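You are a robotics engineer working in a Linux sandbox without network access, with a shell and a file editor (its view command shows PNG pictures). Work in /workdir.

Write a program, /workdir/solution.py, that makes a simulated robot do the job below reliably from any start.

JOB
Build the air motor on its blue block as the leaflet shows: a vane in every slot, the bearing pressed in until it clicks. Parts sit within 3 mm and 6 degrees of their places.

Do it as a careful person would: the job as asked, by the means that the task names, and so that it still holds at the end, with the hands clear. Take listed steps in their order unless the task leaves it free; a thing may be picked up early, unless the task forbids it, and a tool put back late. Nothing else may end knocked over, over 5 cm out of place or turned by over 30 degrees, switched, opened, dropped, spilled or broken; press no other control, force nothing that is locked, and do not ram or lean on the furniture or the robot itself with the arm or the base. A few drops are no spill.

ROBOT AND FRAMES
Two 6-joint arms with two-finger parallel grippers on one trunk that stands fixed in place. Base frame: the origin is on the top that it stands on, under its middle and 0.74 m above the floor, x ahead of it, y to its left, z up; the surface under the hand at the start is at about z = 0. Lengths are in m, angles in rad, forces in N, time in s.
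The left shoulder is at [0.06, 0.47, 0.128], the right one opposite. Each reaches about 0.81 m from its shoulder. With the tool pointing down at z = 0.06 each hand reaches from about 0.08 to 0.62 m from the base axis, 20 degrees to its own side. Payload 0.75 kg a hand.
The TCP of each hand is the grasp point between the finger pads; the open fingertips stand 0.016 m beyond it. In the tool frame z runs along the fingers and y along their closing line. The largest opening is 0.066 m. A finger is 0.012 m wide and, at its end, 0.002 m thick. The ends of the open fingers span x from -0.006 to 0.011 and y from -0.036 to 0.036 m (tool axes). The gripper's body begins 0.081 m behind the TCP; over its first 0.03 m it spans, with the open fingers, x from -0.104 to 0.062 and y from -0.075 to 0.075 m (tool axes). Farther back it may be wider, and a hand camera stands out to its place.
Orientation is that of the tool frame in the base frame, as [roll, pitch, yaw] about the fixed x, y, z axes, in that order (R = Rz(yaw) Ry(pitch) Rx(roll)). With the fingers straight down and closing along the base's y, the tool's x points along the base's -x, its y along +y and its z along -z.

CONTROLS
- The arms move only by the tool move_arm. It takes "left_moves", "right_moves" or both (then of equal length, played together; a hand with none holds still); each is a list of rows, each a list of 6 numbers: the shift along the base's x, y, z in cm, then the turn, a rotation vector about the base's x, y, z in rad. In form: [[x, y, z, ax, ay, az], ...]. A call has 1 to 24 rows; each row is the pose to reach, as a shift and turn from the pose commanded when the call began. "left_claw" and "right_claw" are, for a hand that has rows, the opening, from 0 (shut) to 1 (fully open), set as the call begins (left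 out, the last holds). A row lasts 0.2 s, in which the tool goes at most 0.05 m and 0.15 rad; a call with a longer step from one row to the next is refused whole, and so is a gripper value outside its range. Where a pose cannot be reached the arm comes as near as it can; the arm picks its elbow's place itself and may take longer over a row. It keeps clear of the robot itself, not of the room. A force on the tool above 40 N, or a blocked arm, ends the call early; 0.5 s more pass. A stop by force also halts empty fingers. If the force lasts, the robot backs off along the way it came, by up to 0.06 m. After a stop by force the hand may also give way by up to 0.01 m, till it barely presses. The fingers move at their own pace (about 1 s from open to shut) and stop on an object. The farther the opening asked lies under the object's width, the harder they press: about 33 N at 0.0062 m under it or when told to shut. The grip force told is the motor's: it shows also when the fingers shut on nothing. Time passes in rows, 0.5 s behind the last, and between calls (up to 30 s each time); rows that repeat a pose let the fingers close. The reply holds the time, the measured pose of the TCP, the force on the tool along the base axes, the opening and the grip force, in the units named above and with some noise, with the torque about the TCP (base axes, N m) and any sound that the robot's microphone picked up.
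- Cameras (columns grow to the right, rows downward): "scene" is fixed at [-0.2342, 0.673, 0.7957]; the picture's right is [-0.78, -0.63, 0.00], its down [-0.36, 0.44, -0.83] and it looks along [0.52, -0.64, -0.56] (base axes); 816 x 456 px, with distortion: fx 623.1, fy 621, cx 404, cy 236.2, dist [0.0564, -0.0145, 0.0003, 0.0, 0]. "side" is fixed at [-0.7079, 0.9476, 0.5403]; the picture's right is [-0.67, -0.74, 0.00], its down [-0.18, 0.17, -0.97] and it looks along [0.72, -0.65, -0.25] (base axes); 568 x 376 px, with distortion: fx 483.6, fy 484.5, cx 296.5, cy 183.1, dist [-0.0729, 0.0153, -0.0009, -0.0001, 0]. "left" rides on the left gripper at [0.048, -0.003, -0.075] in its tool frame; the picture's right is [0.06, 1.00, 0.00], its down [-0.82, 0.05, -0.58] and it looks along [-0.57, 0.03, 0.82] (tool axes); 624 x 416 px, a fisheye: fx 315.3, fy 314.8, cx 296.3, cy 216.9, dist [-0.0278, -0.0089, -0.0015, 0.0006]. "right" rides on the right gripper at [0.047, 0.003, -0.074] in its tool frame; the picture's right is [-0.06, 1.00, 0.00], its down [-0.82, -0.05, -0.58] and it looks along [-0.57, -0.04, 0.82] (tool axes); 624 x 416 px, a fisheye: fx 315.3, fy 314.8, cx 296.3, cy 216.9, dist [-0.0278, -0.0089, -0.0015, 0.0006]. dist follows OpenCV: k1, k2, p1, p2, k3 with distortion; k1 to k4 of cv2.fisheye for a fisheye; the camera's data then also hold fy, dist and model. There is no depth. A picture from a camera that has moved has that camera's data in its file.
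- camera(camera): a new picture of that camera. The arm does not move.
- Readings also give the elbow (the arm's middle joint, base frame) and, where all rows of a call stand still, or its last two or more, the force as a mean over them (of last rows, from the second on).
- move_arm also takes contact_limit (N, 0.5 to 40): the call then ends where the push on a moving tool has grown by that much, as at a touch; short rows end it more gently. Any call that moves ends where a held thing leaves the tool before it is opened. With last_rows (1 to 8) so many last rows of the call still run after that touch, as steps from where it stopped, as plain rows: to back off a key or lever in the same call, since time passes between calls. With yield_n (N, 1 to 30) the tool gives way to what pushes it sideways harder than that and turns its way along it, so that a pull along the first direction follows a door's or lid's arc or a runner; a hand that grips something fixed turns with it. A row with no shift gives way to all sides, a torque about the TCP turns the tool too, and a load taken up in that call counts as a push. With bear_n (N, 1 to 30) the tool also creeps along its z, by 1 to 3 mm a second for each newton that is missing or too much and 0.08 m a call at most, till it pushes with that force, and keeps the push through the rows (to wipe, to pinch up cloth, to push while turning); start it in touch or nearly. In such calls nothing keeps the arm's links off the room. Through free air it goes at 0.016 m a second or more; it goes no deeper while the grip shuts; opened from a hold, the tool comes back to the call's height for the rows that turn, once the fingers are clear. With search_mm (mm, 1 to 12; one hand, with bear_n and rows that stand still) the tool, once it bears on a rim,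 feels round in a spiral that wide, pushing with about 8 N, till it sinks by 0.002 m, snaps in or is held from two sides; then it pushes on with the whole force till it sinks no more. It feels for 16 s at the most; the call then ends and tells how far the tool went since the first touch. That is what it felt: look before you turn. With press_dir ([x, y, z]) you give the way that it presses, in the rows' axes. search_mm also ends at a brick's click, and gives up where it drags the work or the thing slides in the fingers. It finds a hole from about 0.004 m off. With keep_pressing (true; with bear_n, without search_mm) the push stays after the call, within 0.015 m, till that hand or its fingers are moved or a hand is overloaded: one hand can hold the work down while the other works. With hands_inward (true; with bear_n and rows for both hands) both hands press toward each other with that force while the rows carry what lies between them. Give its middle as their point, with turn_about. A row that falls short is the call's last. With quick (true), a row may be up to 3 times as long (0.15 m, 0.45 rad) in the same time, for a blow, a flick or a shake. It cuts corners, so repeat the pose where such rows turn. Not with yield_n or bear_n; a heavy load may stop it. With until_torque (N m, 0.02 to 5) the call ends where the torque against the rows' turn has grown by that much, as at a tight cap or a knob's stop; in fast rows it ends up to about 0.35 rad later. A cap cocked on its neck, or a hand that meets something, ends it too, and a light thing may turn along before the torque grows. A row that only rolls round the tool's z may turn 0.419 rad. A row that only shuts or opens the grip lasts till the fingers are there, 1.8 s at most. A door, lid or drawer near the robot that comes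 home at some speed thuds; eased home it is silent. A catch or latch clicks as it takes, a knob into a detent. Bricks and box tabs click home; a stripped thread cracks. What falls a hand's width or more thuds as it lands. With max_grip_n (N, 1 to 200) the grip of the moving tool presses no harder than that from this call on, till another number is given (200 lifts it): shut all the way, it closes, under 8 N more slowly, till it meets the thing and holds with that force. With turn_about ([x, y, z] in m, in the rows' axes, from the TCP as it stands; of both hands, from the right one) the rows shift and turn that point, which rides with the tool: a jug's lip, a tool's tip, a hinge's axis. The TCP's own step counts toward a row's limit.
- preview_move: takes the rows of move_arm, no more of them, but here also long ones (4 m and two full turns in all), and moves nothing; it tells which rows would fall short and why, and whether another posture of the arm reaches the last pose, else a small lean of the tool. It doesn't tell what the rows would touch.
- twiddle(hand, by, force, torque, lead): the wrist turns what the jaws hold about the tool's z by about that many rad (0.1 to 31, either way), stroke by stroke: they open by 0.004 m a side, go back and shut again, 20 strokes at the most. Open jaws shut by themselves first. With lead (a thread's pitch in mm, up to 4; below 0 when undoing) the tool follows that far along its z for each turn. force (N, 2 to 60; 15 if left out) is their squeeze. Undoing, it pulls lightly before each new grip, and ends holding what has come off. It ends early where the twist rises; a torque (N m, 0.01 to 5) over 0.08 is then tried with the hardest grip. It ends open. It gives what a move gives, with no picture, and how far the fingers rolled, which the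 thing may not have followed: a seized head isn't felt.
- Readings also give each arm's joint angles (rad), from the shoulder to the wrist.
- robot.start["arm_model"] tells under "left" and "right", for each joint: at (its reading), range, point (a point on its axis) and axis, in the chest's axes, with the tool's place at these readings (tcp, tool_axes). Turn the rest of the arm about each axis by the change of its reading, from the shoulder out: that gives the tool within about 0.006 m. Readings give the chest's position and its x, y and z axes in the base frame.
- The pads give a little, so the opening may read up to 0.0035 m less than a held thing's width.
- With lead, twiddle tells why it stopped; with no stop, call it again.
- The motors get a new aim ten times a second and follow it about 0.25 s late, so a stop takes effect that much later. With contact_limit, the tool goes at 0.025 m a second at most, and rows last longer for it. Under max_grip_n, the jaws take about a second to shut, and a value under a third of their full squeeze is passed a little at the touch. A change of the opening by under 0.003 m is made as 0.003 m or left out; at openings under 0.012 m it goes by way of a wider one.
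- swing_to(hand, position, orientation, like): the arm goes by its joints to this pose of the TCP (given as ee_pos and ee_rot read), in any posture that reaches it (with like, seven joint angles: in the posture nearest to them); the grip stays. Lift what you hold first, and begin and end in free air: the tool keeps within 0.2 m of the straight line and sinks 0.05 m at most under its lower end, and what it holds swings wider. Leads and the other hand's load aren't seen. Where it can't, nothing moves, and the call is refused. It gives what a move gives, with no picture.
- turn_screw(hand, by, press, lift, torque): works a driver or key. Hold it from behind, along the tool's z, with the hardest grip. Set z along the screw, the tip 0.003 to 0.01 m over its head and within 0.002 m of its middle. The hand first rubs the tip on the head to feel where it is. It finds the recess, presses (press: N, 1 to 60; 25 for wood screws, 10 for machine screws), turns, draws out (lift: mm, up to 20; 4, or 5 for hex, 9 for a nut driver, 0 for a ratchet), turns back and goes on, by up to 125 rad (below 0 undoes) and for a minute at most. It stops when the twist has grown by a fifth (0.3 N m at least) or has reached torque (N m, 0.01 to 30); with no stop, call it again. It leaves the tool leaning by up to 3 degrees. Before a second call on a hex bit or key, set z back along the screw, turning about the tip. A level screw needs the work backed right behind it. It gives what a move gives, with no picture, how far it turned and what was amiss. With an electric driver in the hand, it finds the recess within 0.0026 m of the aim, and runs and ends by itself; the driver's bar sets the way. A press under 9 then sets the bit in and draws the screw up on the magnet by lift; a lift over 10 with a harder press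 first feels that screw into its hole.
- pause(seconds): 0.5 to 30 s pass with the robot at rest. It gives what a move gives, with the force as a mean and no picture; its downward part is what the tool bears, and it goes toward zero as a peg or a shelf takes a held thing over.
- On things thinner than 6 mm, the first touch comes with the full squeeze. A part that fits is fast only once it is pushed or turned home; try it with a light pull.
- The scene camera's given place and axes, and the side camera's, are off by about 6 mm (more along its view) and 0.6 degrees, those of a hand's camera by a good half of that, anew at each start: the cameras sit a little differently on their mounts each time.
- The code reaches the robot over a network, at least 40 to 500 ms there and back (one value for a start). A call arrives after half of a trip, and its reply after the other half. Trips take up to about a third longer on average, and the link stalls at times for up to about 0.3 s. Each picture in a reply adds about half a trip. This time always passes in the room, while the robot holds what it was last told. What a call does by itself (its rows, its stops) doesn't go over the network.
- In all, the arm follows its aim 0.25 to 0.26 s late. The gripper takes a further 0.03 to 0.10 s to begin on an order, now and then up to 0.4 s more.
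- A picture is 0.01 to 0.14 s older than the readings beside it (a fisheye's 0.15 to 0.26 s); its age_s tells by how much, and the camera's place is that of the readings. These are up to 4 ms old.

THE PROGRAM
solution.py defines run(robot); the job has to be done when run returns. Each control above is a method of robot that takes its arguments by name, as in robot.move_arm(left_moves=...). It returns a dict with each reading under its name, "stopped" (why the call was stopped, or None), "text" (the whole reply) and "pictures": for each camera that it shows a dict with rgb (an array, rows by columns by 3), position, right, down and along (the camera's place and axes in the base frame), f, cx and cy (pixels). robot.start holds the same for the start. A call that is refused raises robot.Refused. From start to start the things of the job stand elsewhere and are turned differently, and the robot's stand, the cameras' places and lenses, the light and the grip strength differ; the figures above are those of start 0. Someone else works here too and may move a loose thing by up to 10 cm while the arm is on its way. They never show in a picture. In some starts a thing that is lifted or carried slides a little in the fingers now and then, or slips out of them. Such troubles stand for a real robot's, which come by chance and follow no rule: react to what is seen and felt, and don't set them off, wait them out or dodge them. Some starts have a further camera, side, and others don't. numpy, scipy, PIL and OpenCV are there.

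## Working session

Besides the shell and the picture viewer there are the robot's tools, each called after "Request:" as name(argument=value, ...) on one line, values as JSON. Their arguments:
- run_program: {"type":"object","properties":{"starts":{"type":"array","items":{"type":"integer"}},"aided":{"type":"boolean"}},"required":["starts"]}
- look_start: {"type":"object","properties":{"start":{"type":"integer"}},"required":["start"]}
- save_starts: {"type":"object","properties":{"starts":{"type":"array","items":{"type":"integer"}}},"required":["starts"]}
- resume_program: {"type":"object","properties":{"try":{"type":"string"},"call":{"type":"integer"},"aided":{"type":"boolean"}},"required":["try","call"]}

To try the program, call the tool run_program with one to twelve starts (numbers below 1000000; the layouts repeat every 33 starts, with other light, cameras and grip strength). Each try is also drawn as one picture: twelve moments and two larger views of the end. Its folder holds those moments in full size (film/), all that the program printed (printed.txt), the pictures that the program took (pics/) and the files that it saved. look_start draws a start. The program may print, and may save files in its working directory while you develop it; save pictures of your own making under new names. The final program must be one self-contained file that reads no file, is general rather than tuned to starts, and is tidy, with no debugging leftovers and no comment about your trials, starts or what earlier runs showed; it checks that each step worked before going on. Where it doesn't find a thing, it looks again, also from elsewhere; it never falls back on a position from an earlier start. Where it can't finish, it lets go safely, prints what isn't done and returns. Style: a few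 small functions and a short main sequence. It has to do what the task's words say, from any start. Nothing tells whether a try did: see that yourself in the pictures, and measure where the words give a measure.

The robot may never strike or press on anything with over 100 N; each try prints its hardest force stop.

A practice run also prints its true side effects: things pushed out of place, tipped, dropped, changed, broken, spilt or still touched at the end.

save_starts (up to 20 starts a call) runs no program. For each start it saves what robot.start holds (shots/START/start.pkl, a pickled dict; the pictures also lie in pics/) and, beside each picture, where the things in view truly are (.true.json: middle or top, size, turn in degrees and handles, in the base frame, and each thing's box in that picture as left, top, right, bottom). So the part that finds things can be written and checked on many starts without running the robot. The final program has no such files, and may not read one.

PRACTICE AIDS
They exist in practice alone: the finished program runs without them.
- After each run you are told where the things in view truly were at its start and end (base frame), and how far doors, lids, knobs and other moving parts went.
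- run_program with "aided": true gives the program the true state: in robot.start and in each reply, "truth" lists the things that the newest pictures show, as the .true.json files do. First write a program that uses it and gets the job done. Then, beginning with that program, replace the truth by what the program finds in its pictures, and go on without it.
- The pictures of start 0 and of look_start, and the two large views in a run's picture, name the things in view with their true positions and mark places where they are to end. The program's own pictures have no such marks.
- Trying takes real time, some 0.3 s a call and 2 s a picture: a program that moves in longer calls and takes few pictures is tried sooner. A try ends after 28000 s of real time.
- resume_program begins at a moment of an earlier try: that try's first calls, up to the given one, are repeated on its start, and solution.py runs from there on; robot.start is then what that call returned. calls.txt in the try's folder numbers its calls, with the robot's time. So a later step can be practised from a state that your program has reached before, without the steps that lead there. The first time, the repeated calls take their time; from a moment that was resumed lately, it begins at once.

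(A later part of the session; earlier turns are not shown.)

```bash
cd /workdir && cat src/d_arm.py
```

```text
# ---------------------------------------------------------------- the arms

WIDE, NEAR, FINE = (30, 20, 12, 8, 4, 2.5, 2.5), (10, 6, 4, 2.5, 2.5), (5, 3, 2.5)
OPEN = 0.066
FRICTION, LAG = np.array([[3, 15, 10, 3, 5, 5], [0, -2, 14, 0, 0, 0]]) * 1e-3
STIFFNESS = np.array([45, 230, 230, 20, 45, 10])
GENTLY = np.array([0.3, 0.7, 0.7, 0.3, 0.7, 0.3])
CRUISING = np.arange(0.2, 0.36, 0.03)
BODY = np.array([[(-109, -80, -150), (67, 80, -76)], [(-40, -40, -240), (40, 40, -150)], [(30, -25, -76), (67, 25, -62)]]) * MM


def gap_to_hand(points, shut, opened, load):
    """The least distance of points in the tool frame from a load's boxes and the gripper, which moves between two openings."""
    points = np.column_stack([points[:, 0], np.abs(points[:, 1]), points[:, 2]])
    rise = np.clip(0.016 - points[:, 2:], 0, 0.08)
    finger = ([-0.0014, shut / 2, -0.076] + rise * [-0.36, 0, 0], [0.0086, opened / 2 + 0.002, 0.016] + rise * [0.19, 0.45, 0])
    return min(np.linalg.norm(points - np.clip(points, *box), axis=1).min(initial=0.05) for box in (finger, *BODY, *load))


def rows_between(a, b):
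    """How many rows it takes from one posture to another at an easy pace."""
    poses = [tool_at(np.zeros(3), q) for q in np.linspace(a, b, 5)]
    steps = [inverse(T) @ U for T, U in zip(poses, poses[1:])]
    return 1 + int(4 * max(max(np.linalg.norm(step[:3, 3]) / 0.036, np.linalg.norm(turn_of(step)) / 0.13) for step in steps))


class Arm:
    """One arm with its camera. It learns how the true hand differs from the readings and from the commands."""

    def __init__(self, robot, side, bench):
        self.robot, self.side, self.bench, self.reply = robot, side, bench, robot.start
        self.shoulder = np.add(robot.start['chest position'], robot.start['arm_model'][side]['point'][1])
        self.command = self.reading
        self.mount = inverse(self.reading) @ Picture(robot.start['pictures'][side]).eye
        self.errors, self.slack = np.zeros(14), np.zeros(6)
        self.aim, self.lag, self.way, self.parked = self.joints, LAG, np.zeros(6), False

    @property
    def reading(self):
        T = pose(self.reply[self.side + '_ee_pos'])
        T[:3, :3] = Rotation.from_euler('xyz', self.reply[self.side + '_ee_rot']).as_matrix()
        return T

    @property
    def joints(self):
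        return joints_for(self.shoulder, self.reading)

    @property
    def opening(self):
        return self.reply[self.side + '_gripper_width']

    @property
    def push(self):
        return self.reply[self.side + '_ft_force'][2]

    @property
    def pose(self):
        return self.hand_at(self.joints + self.slack, self.errors)

    def hand_at(self, q, errors):
        """True hand pose for joint readings; errors are six joint offsets, two sags and the camera's seat."""
        sag = [0, errors[6] * np.sin(q[1] + 0.2), errors[7] * np.sin(q[1] + q[2]), 0, 0, 0]
        return tool_at(self.shoulder, q + errors[:6] + sag)

    def readings_for(self, T):
        q = joints_for(self.shoulder, T)
        return q - self.errors[:6] - [0, self.errors[6] * np.sin(q[1] + 0.2), self.errors[7] * np.sin(q[1] + q[2]), 0, 0, 0]

    def eye_at(self, hand, errors):
        return hand @ self.mount @ pose(errors[8:11], errors[11:14])

    # seeing

    def picture(self, fingers_hidden=True):
        picture = Picture(self.robot.camera(camera=self.side)['pictures'][self.side])
        picture.eye = self.eye_at(self.pose, self.errors)
        for sign in (1, -1) if fingers_hidden else ():
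            corners = finger_edges(self.opening, sign) + np.outer([2, 2, 1, 0, 0, 0], [0, sign, 0])
            rim = np.vstack([line(a, b, ANY, 8) for a, b in zip(corners, corners[1:])])[:, :3]
            picture.cover(apply(inverse(picture.eye) @ self.pose, rim))
        return picture

    def frames(self, things, errors, slack, shifts):
        """The things in the camera's frame, for a guess at all that is unknown."""
        world = {self: self.hand_at(self.joints + slack, errors)}
        for thing, shift in zip(things, np.reshape(shifts, (-1, 6))):
            base = np.eye(4) if thing.parent is None else world[thing.parent] if thing.parent in world else thing.parent.pose
            world[thing] = base @ thing.shifted(shift)
        camera = inverse(self.eye_at(world[self], errors))
        return [camera @ world[thing] for thing in things]

    def fit(self, picture, things, reaches):
        cov = block_diag(np.eye(6) * 0.002 ** 2, *[thing.cov for thing in things])
        x, cov, counts = adjust(picture, things, lambda x: self.frames(things, self.errors, self.slack + x[:6], x[6:]), cov, reaches)
        for thing, count in zip(things, counts):
            thing.seen, thing.fitting = count
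            thing.found = thing.fitting >= max(0.45 * thing.seen - 4, 4 * thing.held) and np.sum(counts, 0)[1] >= 20
        return x, cov

    def look(self, picture, things, reaches=FINE):
        """Measures the things (parents first) and the hand's own slack in one picture, if all that stand fit."""
        x, cov = self.fit(picture, things, reaches)
        if not all(thing.found or thing.held for thing in things):
            return False
        self.slack = self.slack + x[:6]
        picture.eye = self.eye_at(self.pose, self.errors)
        for k, thing in enumerate(things):
            own = slice(6 + 6 * k, 12 + 6 * k)
            thing.at, thing.cov = thing.shifted(x[own]), cov[own, own]
        return True

    # moving

    def send(self, poses, **options):
        """Plays poses as rows; tells whether they ran to their end."""
        rows = [[*(100 * (T[:3, 3] - self.command[:3, 3])), *turn_of(T @ inverse(self.command))] for T in poses]
        try:
            self.reply = self.robot.move_arm(**{self.side + '_moves': np.array(rows).tolist()}, **options)
        except self.robot.Refused as refusal:
            raise Trouble(f'a move was refused: {refusal}')
        self.command = poses[-1]
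        if self.reply['stopped'] or 'bear_n' in options:
            self.take_up()
        return not self.reply['stopped']

    def take_up(self):
        """Reckons the command anew from the readings."""
        self.aim = self.joints + self.slack
        self.command = tool_at(self.shoulder, self.aim + self.way * FRICTION - self.lag)

    def give(self, q):
        """How far each joint gives for a newton from below."""
        heights = np.array([tool_at(self.shoulder, q + turn)[2, 3] for turn in 1e-4 * np.eye(6)])
        return (heights - tool_at(self.shoulder, q)[2, 3]) / 1e-4 / STIFFNESS

    def follow(self, waypoints, load=0, **options):
        """Goes through joint readings; each joint is commanded ahead by as much as friction and a load hold it back."""
        if np.isnan(waypoints).any():
            raise Trouble('a place is out of reach')
        poses, q, rest = [], joints_for(self.shoulder, self.command), self.aim
        for self.aim in waypoints:
            turning = np.abs(self.aim - rest) > 0.002
            self.way, rest = np.where(turning, np.sign(self.aim - rest), self.way), np.where(turning, self.aim, rest)
            goal = np.clip(self.aim + self.way * FRICTION - self.lag - load * self.give(self.aim), LOWEST, HIGHEST)
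            n = rows_between(q, goal)
            poses += [tool_at(self.shoulder, q + (goal - q) * k / n) for k in range(1, n + 1)]
            q = goal
        return all(self.send(poses[k:k + 24], **options) for k in range(0, len(poses), 24))

    def learn(self, gain=1.0):
        """Takes what the joints have fallen short of their aim as the lag to expect."""
        short = np.clip(self.lag + gain * (self.joints + self.slack - self.aim), -0.07, 0.07) - self.lag
        self.aim, self.lag = self.aim + short, self.lag + short

    def grip(self, opening):
        self.send([self.command] * 2, **{self.side + '_claw': float(np.clip(opening / OPEN, 0, 1))})

    def holds(self, part):
        return max(part.width - 0.003, 0.0009) < self.opening < part.width + 0.002

    def rise(self, height):
        self.learn(GENTLY)
        self.follow([self.over(self.pose, step) for step in np.linspace(0, height, 2 + int(height / 0.007))[1:]])

    def over(self, T, height):
        """Joint readings for a pose raised straight up, or from the shoulder where the arm would be too stretched."""
        q = self.readings_for(up(height) @ T)
        return q if q[2] > 0.7 else self.above(self.readings_for(T), T[2, 3] + height)

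    def above(self, q, height):
        """The same posture, raised from the shoulder till the TCP is at least that high."""
        for _ in range(3):
            tcp = self.hand_at(q, self.errors)[:3, 3]
            q = q - [0, max(height - tcp[2], 0) / max(np.linalg.norm(tcp - self.shoulder), 0.2), 0, 0, 0, 0]
        return q

    def way_down(self, T, height):
        """Joint readings that end at T with every joint last turning its usual way, so that friction repeats."""
        way = [self.over(T, height * share) for share in (1, 1, 1, 0.9, 0.6, 0.3, 0)]
        return np.array(way) - np.outer([0, 1, 0.4, 0, 0, 0, 0], [0.009, 0, 0, 0.01, 0, 0.012])

    def clearance(self, q, obstacles, openings=(0, OPEN), load=()):
        """The least distance of the hand and forearm from the obstacles, the table and the arm's own base."""
        hand = self.hand_at(q, self.errors)
        points = apply(inverse(hand), obstacles)
        points = points[np.all(np.abs(points + [0.02, 0, 0.07]) < [0.14, 0.13, 0.2], 1)]
        elbow = apply(pose(self.shoulder, (0, 0, q[0])) @ pose(turn=(0, q[1], 0)), UPPER_ARM)
        forearm = apply(hand, [0, 0, -HAND]) - elbow
        along = np.clip((obstacles - elbow) @ forearm / FOREARM ** 2, 0, 1)
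        lowest = hand[2, 3] + np.min(BODY[0] * hand[2, :3], axis=0).sum()
        beside = np.linalg.norm(elbow + along[:, None] * forearm - obstacles, axis=1).min() - 0.04
        rails = apply(hand, [(0, 0.075, -0.09), (0, -0.075, -0.09)]) - self.shoulder
        own_base = np.maximum(np.hypot(rails[:, 0], rails[:, 1]) - 0.13, rails[:, 2] - 0.025).min()
        return min(gap_to_hand(points, *openings, load), lowest, beside, own_base)

    def path(self, *corners):
        """Postures a row apart, at the lowest cruising height."""
        corners = [self.above(q, CRUISING[0]) for q in corners]
        return [self.above(q, CRUISING[0]) for a, b in zip(corners, corners[1:]) for q in np.linspace(a, b, 2 + rows_between(a, b))]

    def lifted(self, path, room):
        """A path raised where that gives more room, by one cruising height a step at most; with its cost in front."""
        grid = [[self.above(q, height) for height in CRUISING] for q in path]
        costs = np.maximum(4 - 100 * np.array([list(map(room, column)) for column in grid]), 0) ** 3 + CRUISING / 2
        costs[[0, -1]] = np.cumsum(costs[[0, -1]], 1)
        ways = [(0, [])] * len(CRUISING)
        for column, extra in zip(grid, costs):
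            best = [min(ways[max(k - 1, 0):k + 2], key=first) for k in range(len(ways))]
            ways = [(cost + more, way + [q]) for (cost, way), more, q in zip(best, extra, column)]
        return min(ways, key=first)

    def route(self, goal):
        """A way to a posture that keeps clear, swung round at full reach or with the hand drawn in."""
        load = [apply(inverse(self.pose), part.points) for part in self.bench.carried if part.parent is self]
        room = partial(self.clearance, obstacles=self.bench.obstacles(), load=[(points.min(0), points.max(0)) for points in load])
        direct, drawn_in = self.path(self.aim, goal), [np.array([q[0], -0.35, 1.95, 0, 1.55, q[5]]) for q in (self.aim, goal)]
        if min(map(room, direct)) > 0.035:
            return direct
        return min(self.lifted(direct, room), self.lifted(self.path(self.aim, *drawn_in, goal), room), key=first)[1]

    def travel(self, T):
        """Goes over everything and comes down to T; the other arm makes way."""
        for other in self.bench.arms:
            if other is not self:
                other.park()
        way = self.way_down(T, 0.025)
        if np.isnan(way).any():
            raise Trouble('a place is out of reach')
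        near = np.linalg.norm(self.pose[:2, 3] - T[:2, 3]) < 0.02 and np.abs(way[0] - self.aim)[3:].max() < 0.3
        self.slack, self.lag, self.parked = np.zeros(6), LAG, False
        if not self.follow([*([] if near else self.route(way[0])), *way]):
            raise Trouble('the arm met something on its way')
        self.take_up()

    def park(self):
        if not self.parked:
            goal = np.array([0.45 * np.sign(self.shoulder[1]), -0.5, 1.7, 0, 1.9, 0])
            self.parked = self.follow([*self.route(goal), goal])

    def approach(self, T):
        self.follow(self.way_down(T, 0.018))

    def straight(self, T, step=0.004, **options):
        """Moves in a straight line from where the hand is aimed to T."""
        start = self.hand_at(self.aim, self.errors)
        shift, turn = T[:3, 3] - start[:3, 3], turn_of(inverse(start) @ T)
        n = 1 + int(max(np.linalg.norm(shift) / step, np.linalg.norm(turn) / (8 * step)))
        return self.follow([self.readings_for(pose(shift * s) @ start @ pose(turn=turn * s))
                            for s in np.arange(1, n + 1) / n], **options)
```

```bash
cd /workdir && cat src/e_finding.py
```

```text
# ---------------------------------------------------------------- finding things

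TABLE = np.array([(-0.2, -0.62), (0.68, 0.4)])
OUTLOOKS = ((0.22, -0.46), (0.37, -0.47), (0.48, -0.33), (0.28, -0.3), (0.11, -0.31), (0.07, -0.18), (0.3, -0.14), (0.14, -0.08),
            (0.11, 0.31), (0.26, 0.29), (0.36, 0.18), (0.3, 0.05), (0.14, 0.17), (-0.06, 0.09))
VIEWS = ((0.17, 0, 0), (0.13, 0, 0.4), (0.12, 0.8, 0), (0.12, -0.8, 0), (0.1, 0.3, -0.2), (0.1, -0.3, 0.2))


def search(picture, thing, area, count=3):
    """The best places (score, pose) for a thing's pattern in an area of the table."""
    pattern, step = np.vstack(thing.pattern), thing.step
    rim = int(np.linalg.norm(pattern[:, :2], axis=1).max() / step) + 2
    xs, ys = [np.arange(low - rim * step, high + rim * step, step) for low, high in np.transpose(area)]
    kinds, kind_of = np.unique(pattern[:, [2, 6, 7, 8]], axis=0, return_inverse=True)
    falls = []
    for z, *colour in kinds:
        uv = picture.pixels(apply(inverse(picture.eye), np.stack(np.meshgrid(xs, ys, z, indexing='ij'), -1)[:, :, 0]))
        plan = cv2.GaussianBlur(picture.sample(np.log(picture.rgb + 12) @ np.float32(colour), uv), (0, 0), 0.8)
        fall = -np.array(np.gradient(plan)) * cv2.erode(picture.sample(picture.mask, uv), np.ones((5, 5)))
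        falls.append(fall / (np.hypot(*fall) + 0.025))
    best = np.full((len(xs) - 2 * rim, len(ys) - 2 * rim), -1.0)
    best_turn = np.zeros(best.shape)
    for turn in thing.turns:
        score = np.zeros(best.shape, np.float32)
        for (x, y, _, tx, ty, *_), kind in zip(placed(spin(turn), pattern).tolist(), kind_of.ravel()):
            i, j = rim + round(x / step), rim + round(y / step)
            fall = falls[kind][:, i:i + best.shape[0], j:j + best.shape[1]]
            score += ty * fall[0] - tx * fall[1]
        best_turn[score > best] = turn
        best = np.maximum(best, score)
    places = []
    for _ in range(count):
        i, j = np.unravel_index(np.argmax(best), best.shape)
        places.append((best[i, j] / len(pattern), flat(xs[i + rim], ys[j + rim], best_turn[i, j])))
        cv2.circle(best, (int(j), int(i)), int(0.03 / step), -1, -1)
    return places


def around(point, reach):
    return np.clip(point[:2] + np.array([[-reach], [reach]]), *TABLE)


def turn_anew(picture, thing):
    """Turns a thing so that its mark, if it has one, lies where a spot stands out most from an even surround."""
    if thing.mark:
        middle, radius, step = thing.mark
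        turns, rings = np.arange(0, TURN - 1e-6, step), np.vstack([arc(middle, radius * k, ANY, 12) for k in (0.4, 0.9, 1.5)])
        uv = picture.pixels(np.array([apply(inverse(picture.eye) @ thing.pose @ spin(turn), rings[:, :3]) for turn in turns]))
        colours = np.log(picture.sample(picture.rgb, uv) + 12)
        unlike = np.abs(colours - np.median(colours[:, 24:], 1, keepdims=True)).sum(-1)
        score = unlike[:, :24].mean(1) - 2 * unlike[:, 24:].mean(1) + 9 * picture.sample(picture.mask, uv).min(1)
        LASTSCORE[:] = [turns, score]  #D
        thing.at = thing.at @ spin(turns[np.argmax(score)])
        thing.cov = thing.cov + np.diag([0, 0, 0, 0, 0, 0.02 ** 2])


def reachable(arm, T):
    q = arm.readings_for(T)
    return bool(np.all((q > LOWEST + [0.08, 0.08, 0.65, 0.08, 0.08, 0.08]) & (q < HIGHEST - 0.05)))


def look_at(arm, point, distance, yaw=0.0, lean=0.0):
    """Points the hand at a place from a distance, past what it holds, leaning outwards or standing off as far as it must."""
    outward, obstacles = bearing_of(point - arm.shoulder), arm.bench.obstacles()
    past = np.array([0.04, 0.12 * np.sign(arm.shoulder[1]), -0.06]) * len(arm.bench.carried)
    for further in (0, 0.04, 0.09, 0.15):
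        for more in np.arange(0, 1.05 - lean, 0.1):
            T = pose(point) @ spin(outward) @ pose(turn=(0, -more, 0)) @ pointing_down(yaw, lean) @ pose(past) @ up(-distance - further)
            if reachable(arm, T) and reachable(arm, up(0.025) @ T) and T[2, 3] > 0.12 \
                    and arm.clearance(arm.readings_for(T), obstacles) > 0.035:
                arm.travel(T)
                return True
    return False


def snapshot(*objects):
    return [(item, dict(vars(item))) for item in objects]


def recall(states):
    for item, state in states:
        vars(item).update(state)


def best_guess(arm, picture, things, guesses, least, reaches):
    """Fits the things from each guess at the last one's pose; keeps the best fit if it beats a least share."""
    thing, before = things[-1], snapshot(arm, picture, *things)
    fits = [(least, before)]
    for at in guesses:
        if max(share for share, _ in fits) < 0.9:
            recall(before)
            thing.at = at
            thing.doubt(1 if thing.held else 2)
            arm.look(picture, things, reaches)
            turn_anew(picture, thing)
            arm.look(picture, things, NEAR)
            fits.append((thing.share, snapshot(arm, picture, *things)))
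    if len(fits) > 1 and (least < 0.9 or not thing.held): print(' guesses', thing.name, [round(f[0], 2) for f in fits])  #D
    best = max(fits, key=first)[1]
    recall(best)
    return best is not before


def facing(thing, at, yaw):
    """A pose or, for a thing that looks alike from both ends, its half turn if that is nearer to a yaw."""
    return at @ spin(np.pi * (thing.turns[-1] < np.pi and abs(wrap(yaw_of(at) - yaw)) > np.pi / 2))


def clear_view(arm):
    """A new picture, masked where the hand holds something."""
    picture = arm.picture()
    for part in arm.bench.carried:
        picture.blank(part.points)
    return picture


def spot(arm, thing, reach):
    """Seeks a loose thing in a new picture, within reach of where it was."""
    picture, yaw = clear_view(arm), yaw_of(thing.at)
    guesses = [guess for score, at in search(picture, thing, around(thing.at[:3, 3], reach)) if score > 0.25
               for guess in (facing(thing, at, yaw), flat(*at[:2, 3], yaw))]
    before = thing.at  #D
    found = best_guess(arm, picture, [thing], guesses, 0.6, NEAR)
    print(' spot', thing.name, found, thing.seen, thing.fitting, (thing.at - before)[:2, 3] * 1e3, off_truth(thing))  #D
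    return found


def locate(bench, thing):
    """Finds a loose thing anew: from close by, from further off if it is not there, and at last on the whole table."""
    for distance, reach, yaw in ((0.1, 0.04, 0), (0.22, 0.13, 0), (0.2, 0.13, 1)) if thing.known else ():
        arm = bench.nearest(thing.pose[:3, 3])
        if look_at(arm, apply(thing.pose, [0, 0, 0.03]), distance, yaw) and spot(arm, thing, reach):
            if reach < 0.1 or look_at(arm, apply(thing.pose, [0, 0, 0.03]), 0.1) and spot(arm, thing, 0.02):
                return
    survey(bench, [thing])


def outlook(bench, point, yaw):
    arm = bench.nearest(point)
    return [(point, clear_view(arm))] if look_at(arm, point, 0.28, yaw, -0.15) else []


def seek(bench, thing, views, yaw):
    """Checks the likeliest places in the views from close by."""
    places, tried = [], []
    for point, picture in views:
        for other in bench.things:
            if other.known and other.parent is None:
                picture.blank(other.points)
        places += search(picture, thing, around(point, 0.27))
    print('seek', thing.name, [(int(s * 100), near_truth(thing, at)) for s, at in sorted(places, key=lambda place: -place[0])[:5]])  #D
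    for _, at in sorted(places, key=lambda place: -place[0]):
        if len(tried) < 4 and all(np.linalg.norm((at - other)[:2, 3]) > 0.02 for other in tried):
            tried.append(at)
            arm = bench.nearest(at[:3, 3])
            if look_at(arm, apply(at, [0, 0, 0.03]), 0.1) and spot(arm, thing.put(None, facing(thing, at, yaw), LYING), 0.025):
                return
    thing.put(None, None, LYING)


def survey(bench, things):
    """Looks over the whole table for the things, and once more with the hands turned."""
    yaws = [yaw_of(thing.pose) if thing.known else 0 for thing in things]
    for thing in things:
        thing.put(None, None, LYING)
    for yaw in (0, 0.9):
        views = [view for x, y in OUTLOOKS for view in outlook(bench, np.array([x, y, 0]), yaw)]
        checkpoint('views%d' % DEV['calls'], dict(bench=bench, views=small(views)))  #D
        for thing, former in zip(things, yaws):
            if not thing.known:
                seek(bench, thing, views, former)
            if not thing.known and thing.fallen:
                seek(bench, thing.fallen, views, former)
                thing.put(thing.fallen, LAID, np.zeros(6))
        if all(thing.known for thing in things):
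            return
    raise Trouble('the ' + ' and the '.join(thing.name for thing in things if not thing.known) + ' cannot be found')


def calibrate(arm, block):
    """Learns the arm's joint offsets and its camera's seat from several views of the block and of the fingers."""
    fingers = Thing('fingers', lambda eye: fingers_outline(arm.opening)).put(arm, np.eye(4), np.zeros(6))
    cov = np.diag(np.array([20, 4, 15, 30, 30, 60, 2, 8, 3, 3, 6, 6, 6, 6, 20, 20, 0.1, 1, 1, 100]) ** 2 * 1e-6)
    arm.errors, good = np.zeros(14), 0
    for view in VIEWS:
        if not look_at(arm, apply(block.pose, [0, 0, 0.034]), *view):
            continue
        picture = arm.picture(False)
        if not good:
            block.at = search(picture, block, around(block.pose[:3, 3], 0.12))[0][1]
        x, after, counts = adjust(
            picture, [block, fingers],
            lambda x: arm.frames([block, fingers], arm.errors + x[:14], x[20:], np.append(x[14:20], np.zeros(6))),
            block_diag(cov, np.eye(6) * 0.0012 ** 2), WIDE)
        print('calibrate', counts, np.round((arm.errors + x[:14]) * 1e3).astype(int))  #D
        if counts[0][1] > max(60, 0.55 * counts[0][0]):
            arm.errors, block.at, cov, good = arm.errors + x[:14], block.shifted(x[14:20]), after[:20, :20], good + 1
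            picture.eye = arm.eye_at(arm.hand_at(arm.joints + x[20:], arm.errors), arm.errors)
            turn_anew(picture, block)
    return block.put(None, block.at, LYING).at if good > 3 else None


def agree(arms, places):
    """Turns each arm's zero about its shoulder so that both find the block at the same place."""
    swings = [[*np.cross([0, 0, 1], at[:3, 3] - arm.shoulder)[:2], 0.3] for arm, at in zip(arms, places)]
    apart = [*(places[1] - places[0])[:2, 3], 0.3 * wrap(yaw_of(inverse(places[0]) @ places[1]), np.pi), 0, 0]
    turns = np.linalg.lstsq(np.vstack([np.transpose(swings) * [1, -1], 0.1 * np.eye(2)]), apart, rcond=None)[0]
    for arm, turn in zip(arms, turns):
        arm.errors[0] += turn


def overview(bench):
    """Finds the leaflet and the block roughly with the scene camera, before and after the arms make way."""
    for _ in range(2):
        scene = Picture(bench.robot.camera(camera='scene')['pictures']['scene'])
        for thing in (bench.leaflet, bench.block):
            thing.put(None, search(scene, thing, TABLE)[0][1], LYING)
            print('overview', thing.name, off_truth(thing))  #D
        for arm in bench.arms:
            arm.park()


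def get_bearings(bench):
    """Calibrates both arms on the block."""
    block, rough = bench.block, bench.block.pose
    arms = sorted(bench.arms, key=lambda arm: -np.linalg.norm(arm.shoulder - rough[:3, 3]))
    places = [calibrate(arm, block) for arm in arms]
    if any(at is None for at in places):
        survey(bench, [block])
        raise Trouble('the block cannot be measured')
    agree(arms, places)
    block.mark = None
    locate(bench, block)
    bench.leaflet.at = pose(np.clip((block.pose - rough)[:3, 3], -0.03, 0.03)) @ bench.leaflet.at
    print('leaflet', off_truth(bench.leaflet))  #D


def find_parts(bench):
    survey(bench, [thing for thing in bench.loose if not thing.known])
```

```bash
cd /workdir && cat src/f_steps.py
```

```text
# ---------------------------------------------------------------- planning

SIXTH = TURN / 6
SLOTS, ALL_ROUND = np.arange(6) * SIXTH, np.arange(24) * TURN / 24


def strain(arm, T, obstacles, openings=(0, OPEN)):
    """How awkward it is to work at a hand pose and above it; infinite without reach or room."""
    postures = np.array([arm.readings_for(up(height) @ T) for height in (0, 0.035, 0.07)])
    play = np.minimum(postures - LOWEST, HIGHEST - postures)
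    if not np.all(play > 0.04):
        return np.inf
    room = arm.clearance(postures[0], obstacles, openings)
    stretch, twist, lean = np.maximum(1.3 - postures[:, 2], 0), postures[0, [3, 5]], np.pi - tilt_of(T)
    cost = np.mean(0.6 / play) + 2 * stretch @ stretch + 0.05 * twist @ twist + 1.25 * lean ** 2
    return np.inf if room < 0.001 else cost + 0.002 / room


def seat_strain(arm, part, seat, grip, obstacles):
    """The strain of setting a part on a seat; a seat or pin hole off the motor's axis is best looked at from outside."""
    outward, T = (seat @ (PIN_HOME if part.mark else np.eye(4)) - arm.bench.block.pose)[:2, 3], seat @ grip
    return strain(arm, T, obstacles, (part.width, part.width + 0.012)) - 50 * outward @ T[:2, 0]


def stood_up(T, angle):
    """The pose of a rotor that lay at T and is raised by an angle, with its short end just over the table."""
    T = T @ up(0.034) @ pose(turn=(0, -angle, 0)) @ up(-0.034)
    return up(0.001 - apply(T, [(0.02, 0, 0.0123), (0.005, 0, 0)])[:, 2].min()) @ T


def ways(bench, part, seats, yaws=ALL_ROUND):
    """The ways (cost, arm, grip, seat's number) to move a part to one of the seats."""
    obstacles, starts, leans = bench.obstacles(part), [part.pose], np.arange(0.15 if 0 < part.width < 0.005 else -0.3, 0.91, 0.15)
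    if part.lying:
        starts, leans, yaws = [stood_up(part.pose, k * np.pi / 4) for k in range(3)], np.arange(-1.1, 1.11, 0.1), (0, np.pi)
    for arm, lean, yaw in product(bench.arms, leans, yaws):
        grip = up(part.hold + 0.003 * abs(lean)) @ pointing_down(yaw, lean) @ inverse(TIPS)
        cost = max(strain(arm, start @ grip, obstacles, (part.width, part.opening)) for start in starts)
        for k, seat in enumerate(seats if cost < np.inf else []):
            yield cost + seat_strain(arm, part, seat, grip, obstacles), arm, grip, k


def plan(bench, part, seats, yaws=ALL_ROUND):
    """The arm and the grip with which a part is moved most easily."""
    cost, *way = min(ways(bench, part, seats, yaws), key=first, default=[np.inf])
    if cost == np.inf:
        raise Trouble(f'the {part.name} is out of reach')
    print('plan', part.name, way[0].side, round(cost, 2), 'lean', round(np.pi - tilt_of(way[1]), 2), way[0].readings_for(part.pose @ way[1]), way[0].readings_for(seats[way[2]] @ way[1]))  #D
    return way[:2]


# ---------------------------------------------------------------- keeping things in sight

SLIDES = ((0, 0), (0.006, 0), (0.012, 0), (0, 0.15), (0, -0.15), (0, 0.33), (0, -0.33))


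def miss(now, wanted):
    """Sideways and upward distance, tilt and turn between two poses of a thing."""
    d = inverse(wanted) @ now
    return np.array([*d[:3, 3], tilt_of(d), yaw_of(d)])


def slid(part, turns=(0,)):
    """The poses that a held part may have slid, swung or turned to."""
    return [part.shifted([0, 0, 0, 0, swing, 0]) @ flat(0, 0, turn, -slide) for slide, swing in SLIDES for turn in turns]


def track(arm, things):
    """Measures things that are about where they were; allows for more if they do not fit."""
    picture = arm.picture()
    for part in arm.bench.carried:
        if not arm.holds(part):
            raise Trouble(f'the {part.name} has slipped from the fingers')
    standing = [thing for thing in things if not thing.held]
    for thing in standing:
        thing.doubt(0.2)
    if not arm.look(picture, things, NEAR):
        print(' wide', [(t.name, t.seen, t.fitting) for t in things])  #D
        for thing in standing:
            thing.doubt(3 if thing.parent is None else 0 if thing.found else 1)
        if not arm.look(picture, things, WIDE[2:]):
            print('lost sight', [(t.name, t.seen, t.fitting) for t in things])  #D
            raise Trouble('the ' + ' and the '.join(thing.name for thing in standing if not thing.found) + ' cannot be seen')
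    return picture


def measure_held(arm, things, turns=(0,)):
    """Measures how the last of the things sits in the fingers."""
    part, picture = things[-1], track(arm, things)
    if part.mark:
        turn_anew(picture, part)
        arm.look(picture, things, NEAR)
    best_guess(arm, picture, things, slid(part, turns), part.share + 0.08, WIDE[1:])
    if not part.found:
        raise Trouble(f'the {part.name} cannot be seen in the fingers')


def check_held(arm, picture, things):
    """Makes sure that the last of the things still sits in the fingers as it was measured."""
    part, seat, before = things[-1], things[-1].at, snapshot(arm, *things)
    best_guess(arm, picture, things, slid(part), part.share + 0.3, WIDE[1:])
    steady = part.found and np.all(np.abs(miss(part.at, seat)) < [0.0005, 0.0005, 0.0005, 0.02, 0.02])
    recall(before)
    if not steady:
        raise Slid(f'the {part.name} has slid in the fingers')


def side_views(arm, T, thing):
    """Hand poses at the height and turn of T from which the camera sees a thing's top past the fingers, the easier first."""
    top, eye = apply(thing.pose, [0, 0, thing.height]), arm.eye_at(T, arm.errors)[:3, 3]
    rays = [T[:3, :3] @ [-0.21, side, 1] for side in (0.4, -0.4)]
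    views = [pose(top - eye - ray * (top - eye)[2] / ray[2]) @ T for ray in rays]
    strains = [strain(arm, view, arm.bench.obstacles()) for view in views]
    return [views[k] for k in np.argsort(strains) if strains[k] < np.inf] or [T]


# ---------------------------------------------------------------- handling

PIN_HOME = pose((0, 0.0247, 0.0153))
NUDGES = np.array([(0, 0), (0, 0), (0.7, 0), (-0.7, 0), (0, 0.6), (0, -0.6), (1.4, 0), (-1.4, 0)])


def settle(arm, things, wanted, point, tolerance):
    """Looks and comes down anew till the hand is at wanted(); the tolerance holds for a frame that rides with it."""
    for k in range(8):
        picture = track(arm, things)
        if things[-1].held:
            check_held(arm, picture, things)
        off = miss(arm.pose @ point(), wanted() @ point())
        print(' settle', things[-1].name, np.round(off * 1e3, 1), [(t.seen, t.fitting) for t in things])  #D
        if np.all(np.abs(off) < np.array(tolerance) * MM * (1 + 0.05 * k ** 2 + 0.1 * k)):
            return
        arm.learn(1 if k < 2 else 0.6)
        arm.approach(wanted())
    raise Trouble('the hand does not settle')


def reach_for(arm, part, grip):
    """Brings the open fingers down round a part."""
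    things = [thing for thing in (part.parent, None if part.lying else part) if thing]
    things = arm.bench.stack if part in arm.bench.stack else things
    clear = part.height - apply(grip, TIPS[:3, 3])[2] + 0.01
    arm.grip(part.opening)
    arm.travel(up(clear + 0.012) @ part.pose @ grip)
    settle(arm, things, lambda: up(clear) @ part.pose @ grip, lambda: inverse(grip) @ up(part.hold), (1, 1, 3, 20, 20))
    for height in (0.006, 0):
        arm.learn(GENTLY)
        arm.straight(up(height) @ part.pose @ grip)
    track(arm, things)
    print(' round', miss(arm.pose @ inverse(grip) @ up(part.hold), part.pose @ up(part.hold)) * 1e3, [(t.seen, t.fitting) for t in things])  #D


def grasp(arm, part, grip):
    reach_for(arm, part, grip)
    arm.grip(0)
    print(' width', arm.opening, arm.reply[arm.side + '_grip_force'])  #D
    if not arm.holds(part):
        raise Trouble(f'the fingers missed the {part.name}')


def take_hold(bench, part, goal):
    """Grips a part of the motor so that it can be moved to the goal; returns the arm and the grip."""
    arm, grip = plan(bench, part, [goal])
    grasp(arm, part, grip)
    return arm, inverse(part.pose) @ arm.pose


def stand_up(arm, part):
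    """Raises a lying rotor by its shaft while the table bears its other end."""
    start = part.pose
    for angles in np.linspace(0, np.pi / 2, 20).reshape(4, 5):
        arm.learn(GENTLY)
        arm.follow([arm.readings_for(stood_up(start, angle) @ inverse(part.at)) for angle in angles])
        print(' stand', miss(part.pose, stood_up(start, angles[-1])) * 1e3, arm.reply[arm.side + '_ft_force'], arm.opening, held_truth(part))  #D


def pick(arm, part, grip):
    """Lifts a part out; the closing fingers draw it to their middle."""
    grasp(arm, part, grip)
    lying, off = part.lying, inverse(TIPS) @ inverse(arm.pose) @ part.pose @ grip @ TIPS
    seat = TIPS @ pose(off[:3, 3] * [1, 0, 1], turn_of(off) * [0, 1, part.name != 'vane' and not lying]) @ inverse(grip @ TIPS)
    part.put(arm, seat, SLIDING * [0.5, 0.5, 0.2, 0.5, 0.3, 0.5])
    if lying:
        stand_up(arm, part)
    arm.rise(0.075 if part in arm.bench.stack else 0.04)
    arm.bench.stack = [thing for thing in arm.bench.stack if thing is not part]
    measure_held(arm, [part], SLOTS / 6 if lying else (0,))
    print(' held', part.seen, part.fitting, miss(part.at, seat) * 1e3, held_truth(part))  #D


def peek(arm, part, place):
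    """From beside the motor, measures how the part sits in the fingers; for a part with a pin hole, also how the pin leans."""
    bench = arm.bench
    if part is bench.cylinder:
        bench.pin.put(bench.block, bench.pin.at, STANDING)
    for view in side_views(arm, place @ inverse(part.at), bench.pin if part.mark else bench.stack[-1])[:2 if part.mark else 1]:
        arm.travel(view)
        part.doubt(0.2)
        before = part.at  #D
        measure_held(arm, bench.stack + [part])
        print(' peek', part.name, part.seen, part.fitting, miss(part.at, before) * 1e3, held_truth(part), (bench.pin.seen, bench.pin.fitting, apply(bench.pin.at, [0, 0, .068]) * 1e3) if part.mark else '')  #D
    part.put(arm, part.at, np.zeros(6))


def lower(arm, things, place, stops):
    """Lowers the last of the things from stop to stop, taking aim at each, till it is held up or swings; tells its height."""
    part, free = things[-1], arm.push
    for height in stops:
        arm.learn(GENTLY)
        arm.straight(place(height) @ inverse(part.at), 0.002)
        track(arm, things)
        short = miss(part.pose, place(height))[2]
        print(' lower', part.name, round(height * 1e3, 1), np.round(miss(part.pose, place(height)) * 1e3, 1), np.round(arm.push - free, 1), [(t.seen, t.fitting) for t in things], held_truth(part))  #D
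        if not part.found or arm.push - free > 6 and short > 0.001:
            break
    return height + short


def insert(arm, part, parent, home, stops, tolerance):
    """Takes aim at the first stop and lowers the part through the others; draws back and aims anew where it sticks."""
    bench, stops = arm.bench, np.array(stops) * MM
    stack_top = max(thing.pose[2, 3] + thing.height for thing in bench.stack)
    things = [thing for thing in bench.stack if not (part.mark and thing is bench.pin)] + [part]

    def place(height):
        shift = np.append(nudge @ arm.pose[:2, :2].T * MM, height)
        if part.mark:
            top = apply(bench.pin.at, [0, 0, bench.pin.height])
            share = np.clip((home[2, 3] + height - top[2] + 0.027) / 0.02, 0, 1)
            shift += share * bench.block.pose[:3, :3] @ ((top - PIN_HOME[:3, 3]) * [1, 1, 0])
        return pose(shift) @ parent.pose @ home

    for nudge in NUDGES:
        peek(arm, part, place(max(stops[0] + 0.02, stack_top + 0.02 - (parent.pose @ home)[2, 3])))
        arm.travel(place(stops[0] + 0.01) @ inverse(part.at))
        with suppress(Slid):
            settle(arm, things, lambda: place(stops[0]) @ inverse(part.at), lambda: part.at, tolerance)
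            if lower(arm, things, place, stops[1:]) < max(stops[-1], 0) + tolerance[2] * MM:
                return
        print(' AGAIN')  #D
        arm.rise(stops[0] + 0.015 - miss(part.pose, place(0))[2])
    raise Trouble(f'the {part.name} does not go in')


def push_home(arm, things, goal, most):
    """Pushes the hand straight down till it stalls at goal(), with up to most newtons; tells the height it got to."""
    lag, load, height = arm.lag, 0, (arm.pose - goal())[2, 3]
    for _ in range(28):
        arm.learn(0.6)
        arm.straight(up(height - 0.0012) @ goal(), 0.002, load=load)
        track(arm, things)
        before, height = height, (arm.pose - goal())[2, 3]
        print(' push', load, (apply(arm.pose, TIPS[:3, 3]) - apply(goal(), TIPS[:3, 3])) * 1e3, turn_of(arm.pose @ inverse(goal())) * 1e3, arm.reply[arm.side + '_ft_force'], np.round((arm.lag - lag) * 1e3), [m for m in in_motor() if 'pin' in m])  #D
        load += 2.5 * (before - height < 0.0007)
        if load > most or height < -0.003 or height < 0.001 and before - height < 0.0004 and load > 7:
            break
    arm.lag = lag
    for _ in range(2):
        arm.straight(up(height) @ goal())
        track(arm, things)
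        arm.learn(0.6)
        print(' eased', (apply(arm.pose, TIPS[:3, 3]) - apply(goal(), TIPS[:3, 3])) * 1e3, turn_of(arm.pose @ inverse(goal())) * 1e3, arm.reply[arm.side + '_ft_force'], [m for m in in_motor() if 'pin' in m])  #D
    return height


def let_go(arm, part):
    arm.grip(part.width + 0.012)
    arm.rise(0.045)
    arm.grip(OPEN)


def install(bench, part, parent, homes, stops, tolerance, yaws=ALL_ROUND):
    """Moves a part to the handiest of its homes on the parent; returns the arm and the grip that still hold it."""
    locate(bench, bench.block if part.held else part.base)
    seats = [up(max(stops[-1], 0) * MM) @ parent.pose @ home for home in homes]
    if not part.held:
        arm, grip = plan(bench, part, seats, yaws)
        pick(arm, part, grip)
    arm, obstacles = part.parent, bench.obstacles()
    home = homes[np.argmin([seat_strain(arm, part, seat, inverse(part.at), obstacles) for seat in seats])]
    insert(arm, part, parent, home, stops, tolerance)
    grip = inverse(part.at)
    part.put(parent, home, LYING * [0.6, 0.6, 5, 1, 1, 1])
    return arm, grip


def confirm(arm, part, proud=0.002):
    """Lets go of a part and checks from two sides that it has stayed where it was set."""
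    let_go(arm, part)
    home, part.at = part.at, part.at @ up(proud / 2)
    part.cov[2, 2] += min(proud, 0.003) ** 2
    if part not in arm.bench.stack:
        arm.bench.stack.append(part)
    track(arm, arm.bench.stack)
    arm.travel(side_views(arm, arm.pose, part)[0])
    track(arm, arm.bench.stack)
    print(' placed', part.name, miss(part.at, home) * 1e3, [(t.seen, t.fitting) for t in arm.bench.stack], in_motor())  #D
    if np.any(np.abs(miss(part.at, home)) > [0.0025, 0.0025, max(proud, 0.002), 0.09, 0.09]):
        raise Trouble(f'the {part.name} does not sit in its place')


def set_down(arm, part):
    """Puts a part on the freest spot of the table."""
    obstacles = arm.bench.obstacles()
    spots = [flat(x, y, yaw) for x in np.arange(0.12, 0.45, 0.04) for y in np.arange(-0.36, 0.37, 0.04) for yaw in ALL_ROUND[::4]]
    spot = min(spots, key=lambda at: strain(arm, at @ inverse(part.at), obstacles)
               + 0.5 / np.linalg.norm(obstacles[:, :2] - at[:2, 3], axis=1).min())
    arm.travel(up(0.02) @ spot @ inverse(part.at))
    arm.straight(up(-0.002) @ spot @ inverse(part.at), 0.002, contact_limit=5)
    part.put(None, spot, LYING)
    let_go(arm, part)


# ---------------------------------------------------------------- the rotor's slots

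def turn_rotor(bench, angle):
    """Turns the rotor by its shaft through about the angle, to where the pin stands between two slots."""
    rotor = bench.rotor
    angle -= wrap(yaw_of(rotor.at) + angle, SIXTH)
    arm, grip = take_hold(bench, rotor, rotor.pose @ spin(angle))
    arm.learn(GENTLY)
    arm.follow([arm.readings_for(rotor.pose @ spin(turn) @ grip) for turn in np.linspace(0, angle, 9)])
    print(' turned', round(angle, 2), miss(arm.pose @ inverse(grip), rotor.pose @ spin(angle)) * 1e3, arm.reply[arm.side + '_ft_force'])  #D
    rotor.put(bench.block, rotor.at @ spin(angle), LYING * [0.6, 0.6, 5, 1, 1, 4])
    let_go(arm, rotor)
    track(arm, bench.stack)
    print(' rotor yaw', round(np.degrees(wrap(yaw_of(rotor.at), SIXTH)), 1), in_motor())  #D


def vane_ends(arm):
    """View by view, how far from the rotor's axis the brown of a vane reaches in each slot; zero if there is none."""
    rotor, radii = arm.bench.rotor, np.arange(0.014, 0.026, 0.0004)
    for yaw in (None, 0.9, -0.9):
        if yaw is None or look_at(arm, apply(rotor.pose, [0, 0, 0.056]), 0.09, yaw):
            picture = track(arm, arm.bench.stack)
            lines = [apply(inverse(picture.eye) @ rotor.pose @ flat(0, 0, slot, 0.055), np.outer(radii, [1, 0, 0])) for slot in SLOTS]
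            red, green, _ = np.moveaxis(picture.sample(picture.rgb, picture.pixels(np.array(lines))), -1, 0)
            print(' ends', np.max(radii * (red > 1.35 * green + 12), 1) * 1e3 - 5.5, in_motor()[-1])  #D
            yield np.max(radii * (red > 1.35 * green + 12), 1)


def bring_slot_round(bench, vane, homes):
    """Turns the rotor till one of the free homes is about as handy for the vane as any."""
    for _ in range(3):
        seats = [up(0.032) @ bench.rotor.pose @ home for home in VANE_HOMES]
        costs = np.full(len(seats), np.inf)
        for cost, _, _, k in ways(bench, vane, seats, (0, np.pi)):
            costs[k] = min(costs[k], cost)
        print(' slot costs', costs, homes)  #D
        if not costs[homes].min() > costs.min() + 2.5:
            return
        turn_rotor(bench, SIXTH * np.sign(min(wrap((np.argmin(costs) // 2 - np.array(homes) // 2) * SIXTH), key=abs)))


# ---------------------------------------------------------------- the steps of the leaflet

VANE_HOMES = [spin(slot) @ flat(0.0137, 0, half, 0.011) for slot in SLOTS for half in (0, np.pi)]


def set_pin(bench):
    """Starts the pin in its tight hole, as far as the grip on it allows; one that stands askew is taken anew."""
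    pin, block = bench.pin, bench.block
    if pin.parent is block:
        arm, grip = take_hold(bench, pin, pin.pose)
    else:
        arm, grip = install(bench, pin, block, [PIN_HOME @ spin(yaw) for yaw in ALL_ROUND[::2]], (20, 12.4), (0.5, 0.5, 2.8, 20, 100))
    home = PIN_HOME @ spin(yaw_of(pin.at))
    height = push_home(arm, [block], lambda: block.pose @ home @ grip, 10)
    if height > 0.013:
        pin.put(arm, inverse(grip), SLIDING)
        raise Trouble('the pin does not enter its hole')
    pin.put(block, up(max(height, 0)) @ home, STANDING)
    confirm(arm, pin, 0)


def set_cylinder(bench):
    top = (bench.pin.at[2, 3] + bench.pin.height - 0.031) / MM
    stops = (top + 5.5, top, top - 4.5, top - 10, 34, 26, 18, 9, 2, -3)
    arm, _ = install(bench, bench.cylinder, bench.block, [up(0.031)], stops, (0.4, 0.4, 2, 15, 10))
    bench.pin.put(bench.block, up(bench.pin.at[2, 3] - PIN_HOME[2, 3]) @ PIN_HOME, STANDING / 4)
    confirm(arm, bench.cylinder)


def press_pin(bench):
    """Pushes the pin to the bottom of its hole with the shut fingertips, now that the cylinder guides it."""
    pin = bench.pin
    pin.width, pin.hold, pin.opening = 0, pin.height + 0.004, 0
    locate(bench, bench.block)
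    arm, grip = plan(bench, pin, [pin.pose])
    lowest = TIPS[:3, 3] + [np.clip(0.001 - 0.015 * grip[2, 0], -0.0045, 0.0045), 0, 0.004]
    grip = pose([0, 0, pin.height] - apply(grip, lowest)) @ grip
    reach_for(arm, pin, grip)
    height = push_home(arm, [bench.block, bench.cylinder], lambda: bench.block.pose @ PIN_HOME @ grip, 30)
    arm.rise(0.045)
    arm.grip(OPEN)
    print(' pressed pin', height, in_motor())  #D
    if abs(height) > 0.0025:
        raise Trouble('the pin does not go home')
    pin.put(bench.block, PIN_HOME, STANDING / 4)


def set_rotor(bench):
    rotor = bench.rotor
    homes = [flat(0, 0, yaw, 0.0203) for yaw in (ALL_ROUND if rotor.lying or rotor.held else SLOTS)]
    arm, _ = install(bench, rotor, bench.block, homes, (60, 49, 40, 28, 16, 9, 2, -3), (1, 1, 6, 20, 20))
    confirm(arm, rotor)


def square_rotor(bench):
    """Turns the rotor so that the pin stands between two slots."""
    if abs(wrap(yaw_of(bench.rotor.at), SIXTH)) > 0.06:
        locate(bench, bench.block)
        turn_rotor(bench, 0)


def set_vane(bench):
    vane = next(vane for vane in bench.vanes if vane.parent is not bench.rotor)
    taken = [other.at for other in bench.vanes if other.parent is bench.rotor]
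    free = [k for k, home in enumerate(VANE_HOMES) if all(np.linalg.norm((at - home)[:2, 3]) > 0.008 for at in taken)]
    if not vane.held:
        bring_slot_round(bench, vane, free)
    arm, _ = install(bench, vane, bench.rotor, [VANE_HOMES[k] for k in free], (49, 41, 32), (0.7, 0.45, 3, 20, 20), (0, np.pi))
    let_go(arm, vane)
    if not any(ends[round(bearing_of(vane.at[:3, 3]) / SIXTH)] for ends in vane_ends(arm)):
        vane.put(None, None, LYING)
        raise Trouble('a vane has missed its slot')


def check_vanes(bench):
    """Looks for a vane in every slot; one that has crept far out is turned to where the wall pushes it back."""
    locate(bench, bench.block)
    views = np.array(list(vane_ends(bench.nearest(bench.block.pose[:3, 3]))))
    if not views.any(0).all():
        raise Trouble('a slot is empty')
    ends, yaw = np.array([np.median(seen[seen > 0]) for seen in views.T]), yaw_of(bench.rotor.at)
    to_pin = wrap(np.pi / 2 - yaw - SLOTS[np.argmax(ends)])
    for _ in range(int(abs(to_pin) / SIXTH) if ends.max() > 0.0225 else 0):
        turn_rotor(bench, np.sign(to_pin) * SIXTH)
    square_rotor(bench)


def set_plate(bench):
    stops = (32, 23, 16, 11, 7, 3, -3)
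    arm, _ = install(bench, bench.plate, bench.block, [up(0.0753)], stops, (0.7, 0.7, 2.5, 15, 10))
    confirm(arm, bench.plate)


def set_bearing(bench):
    homes = [flat(0, 0, yaw, 0.085) for yaw in ALL_ROUND[::2]]
    arm, _ = install(bench, bench.bearing, bench.block, homes, (22, 13, 7, 3), (0.6, 0.6, 3, 20, 100))
    confirm(arm, bench.bearing, 0.006)


def press_bearing(bench):
    """Presses the bearing down with the fingertips astride the shaft, harder each time, till it snaps in."""
    rotor = bench.rotor
    rotor.hold, rotor.opening = 0.081, 0.019
    locate(bench, bench.block)
    arm, grip = plan(bench, rotor, [rotor.pose])
    reach_for(arm, rotor, grip)
    for force in (6, 12, 18, 24, 30):
        arm.send([arm.command] * 10, bear_n=force, press_dir=[0, 0, -1])
        print(' press', force, miss(arm.pose @ inverse(grip), rotor.pose) * 1e3, arm.reply[arm.side + '_ft_force'], arm.reply.get('heard'))  #D
        if re.search('snap|click', str(arm.reply.get('heard'))):
            return let_go(arm, rotor)
    raise Trouble('the bearing does not click')


# ---------------------------------------------------------------- the job

STEPS = (overview, get_bearings, find_parts, set_pin, set_cylinder, press_pin, set_rotor, square_rotor, *[set_vane] * 6,
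         check_vanes, set_plate, set_bearing, press_bearing)


def back_off(bench):
    """After a mishap, lifts the hands clear; what has slipped out is to be sought below the hand."""
    for part in bench.carried:
        if not part.parent.holds(part):
            part.put(None, flat(*part.pose[:2, 3], 0), LYING)
    for arm in bench.arms:
        if not bench.carried:
            arm.grip(arm.opening + 0.012)
        if arm.pose[2, 3] < 0.15:
            with suppress(Trouble):
                arm.rise(0.07)
        if not bench.carried:
            arm.grip(OPEN)


def attempt(bench, step):
    for tries_left in (3, 2, 1, 0):
        try:
            return step(bench)
        except Trouble as trouble:  #D
            print('TROUBLE', step.__name__, trouble); film(bench)  #D
            back_off(bench)  #D
            if not tries_left or DEV.get('fragile'): raise  #D
        except Trouble:
            back_off(bench)
            if not tries_left:
                raise


def run(robot):
    bench = Bench(robot)
    for done, step in enumerate(STEPS):
        try:
            attempt(bench, step)
        except Trouble as trouble:
            print(f'Stopped, as {trouble}. Not done:', ', '.join(step.__name__.replace('_', ' ') for step in STEPS[done:]))
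            break
    for part in bench.carried:
        with suppress(Trouble):
            set_down(part.parent, part)
    for arm in bench.arms:
        arm.park()
```

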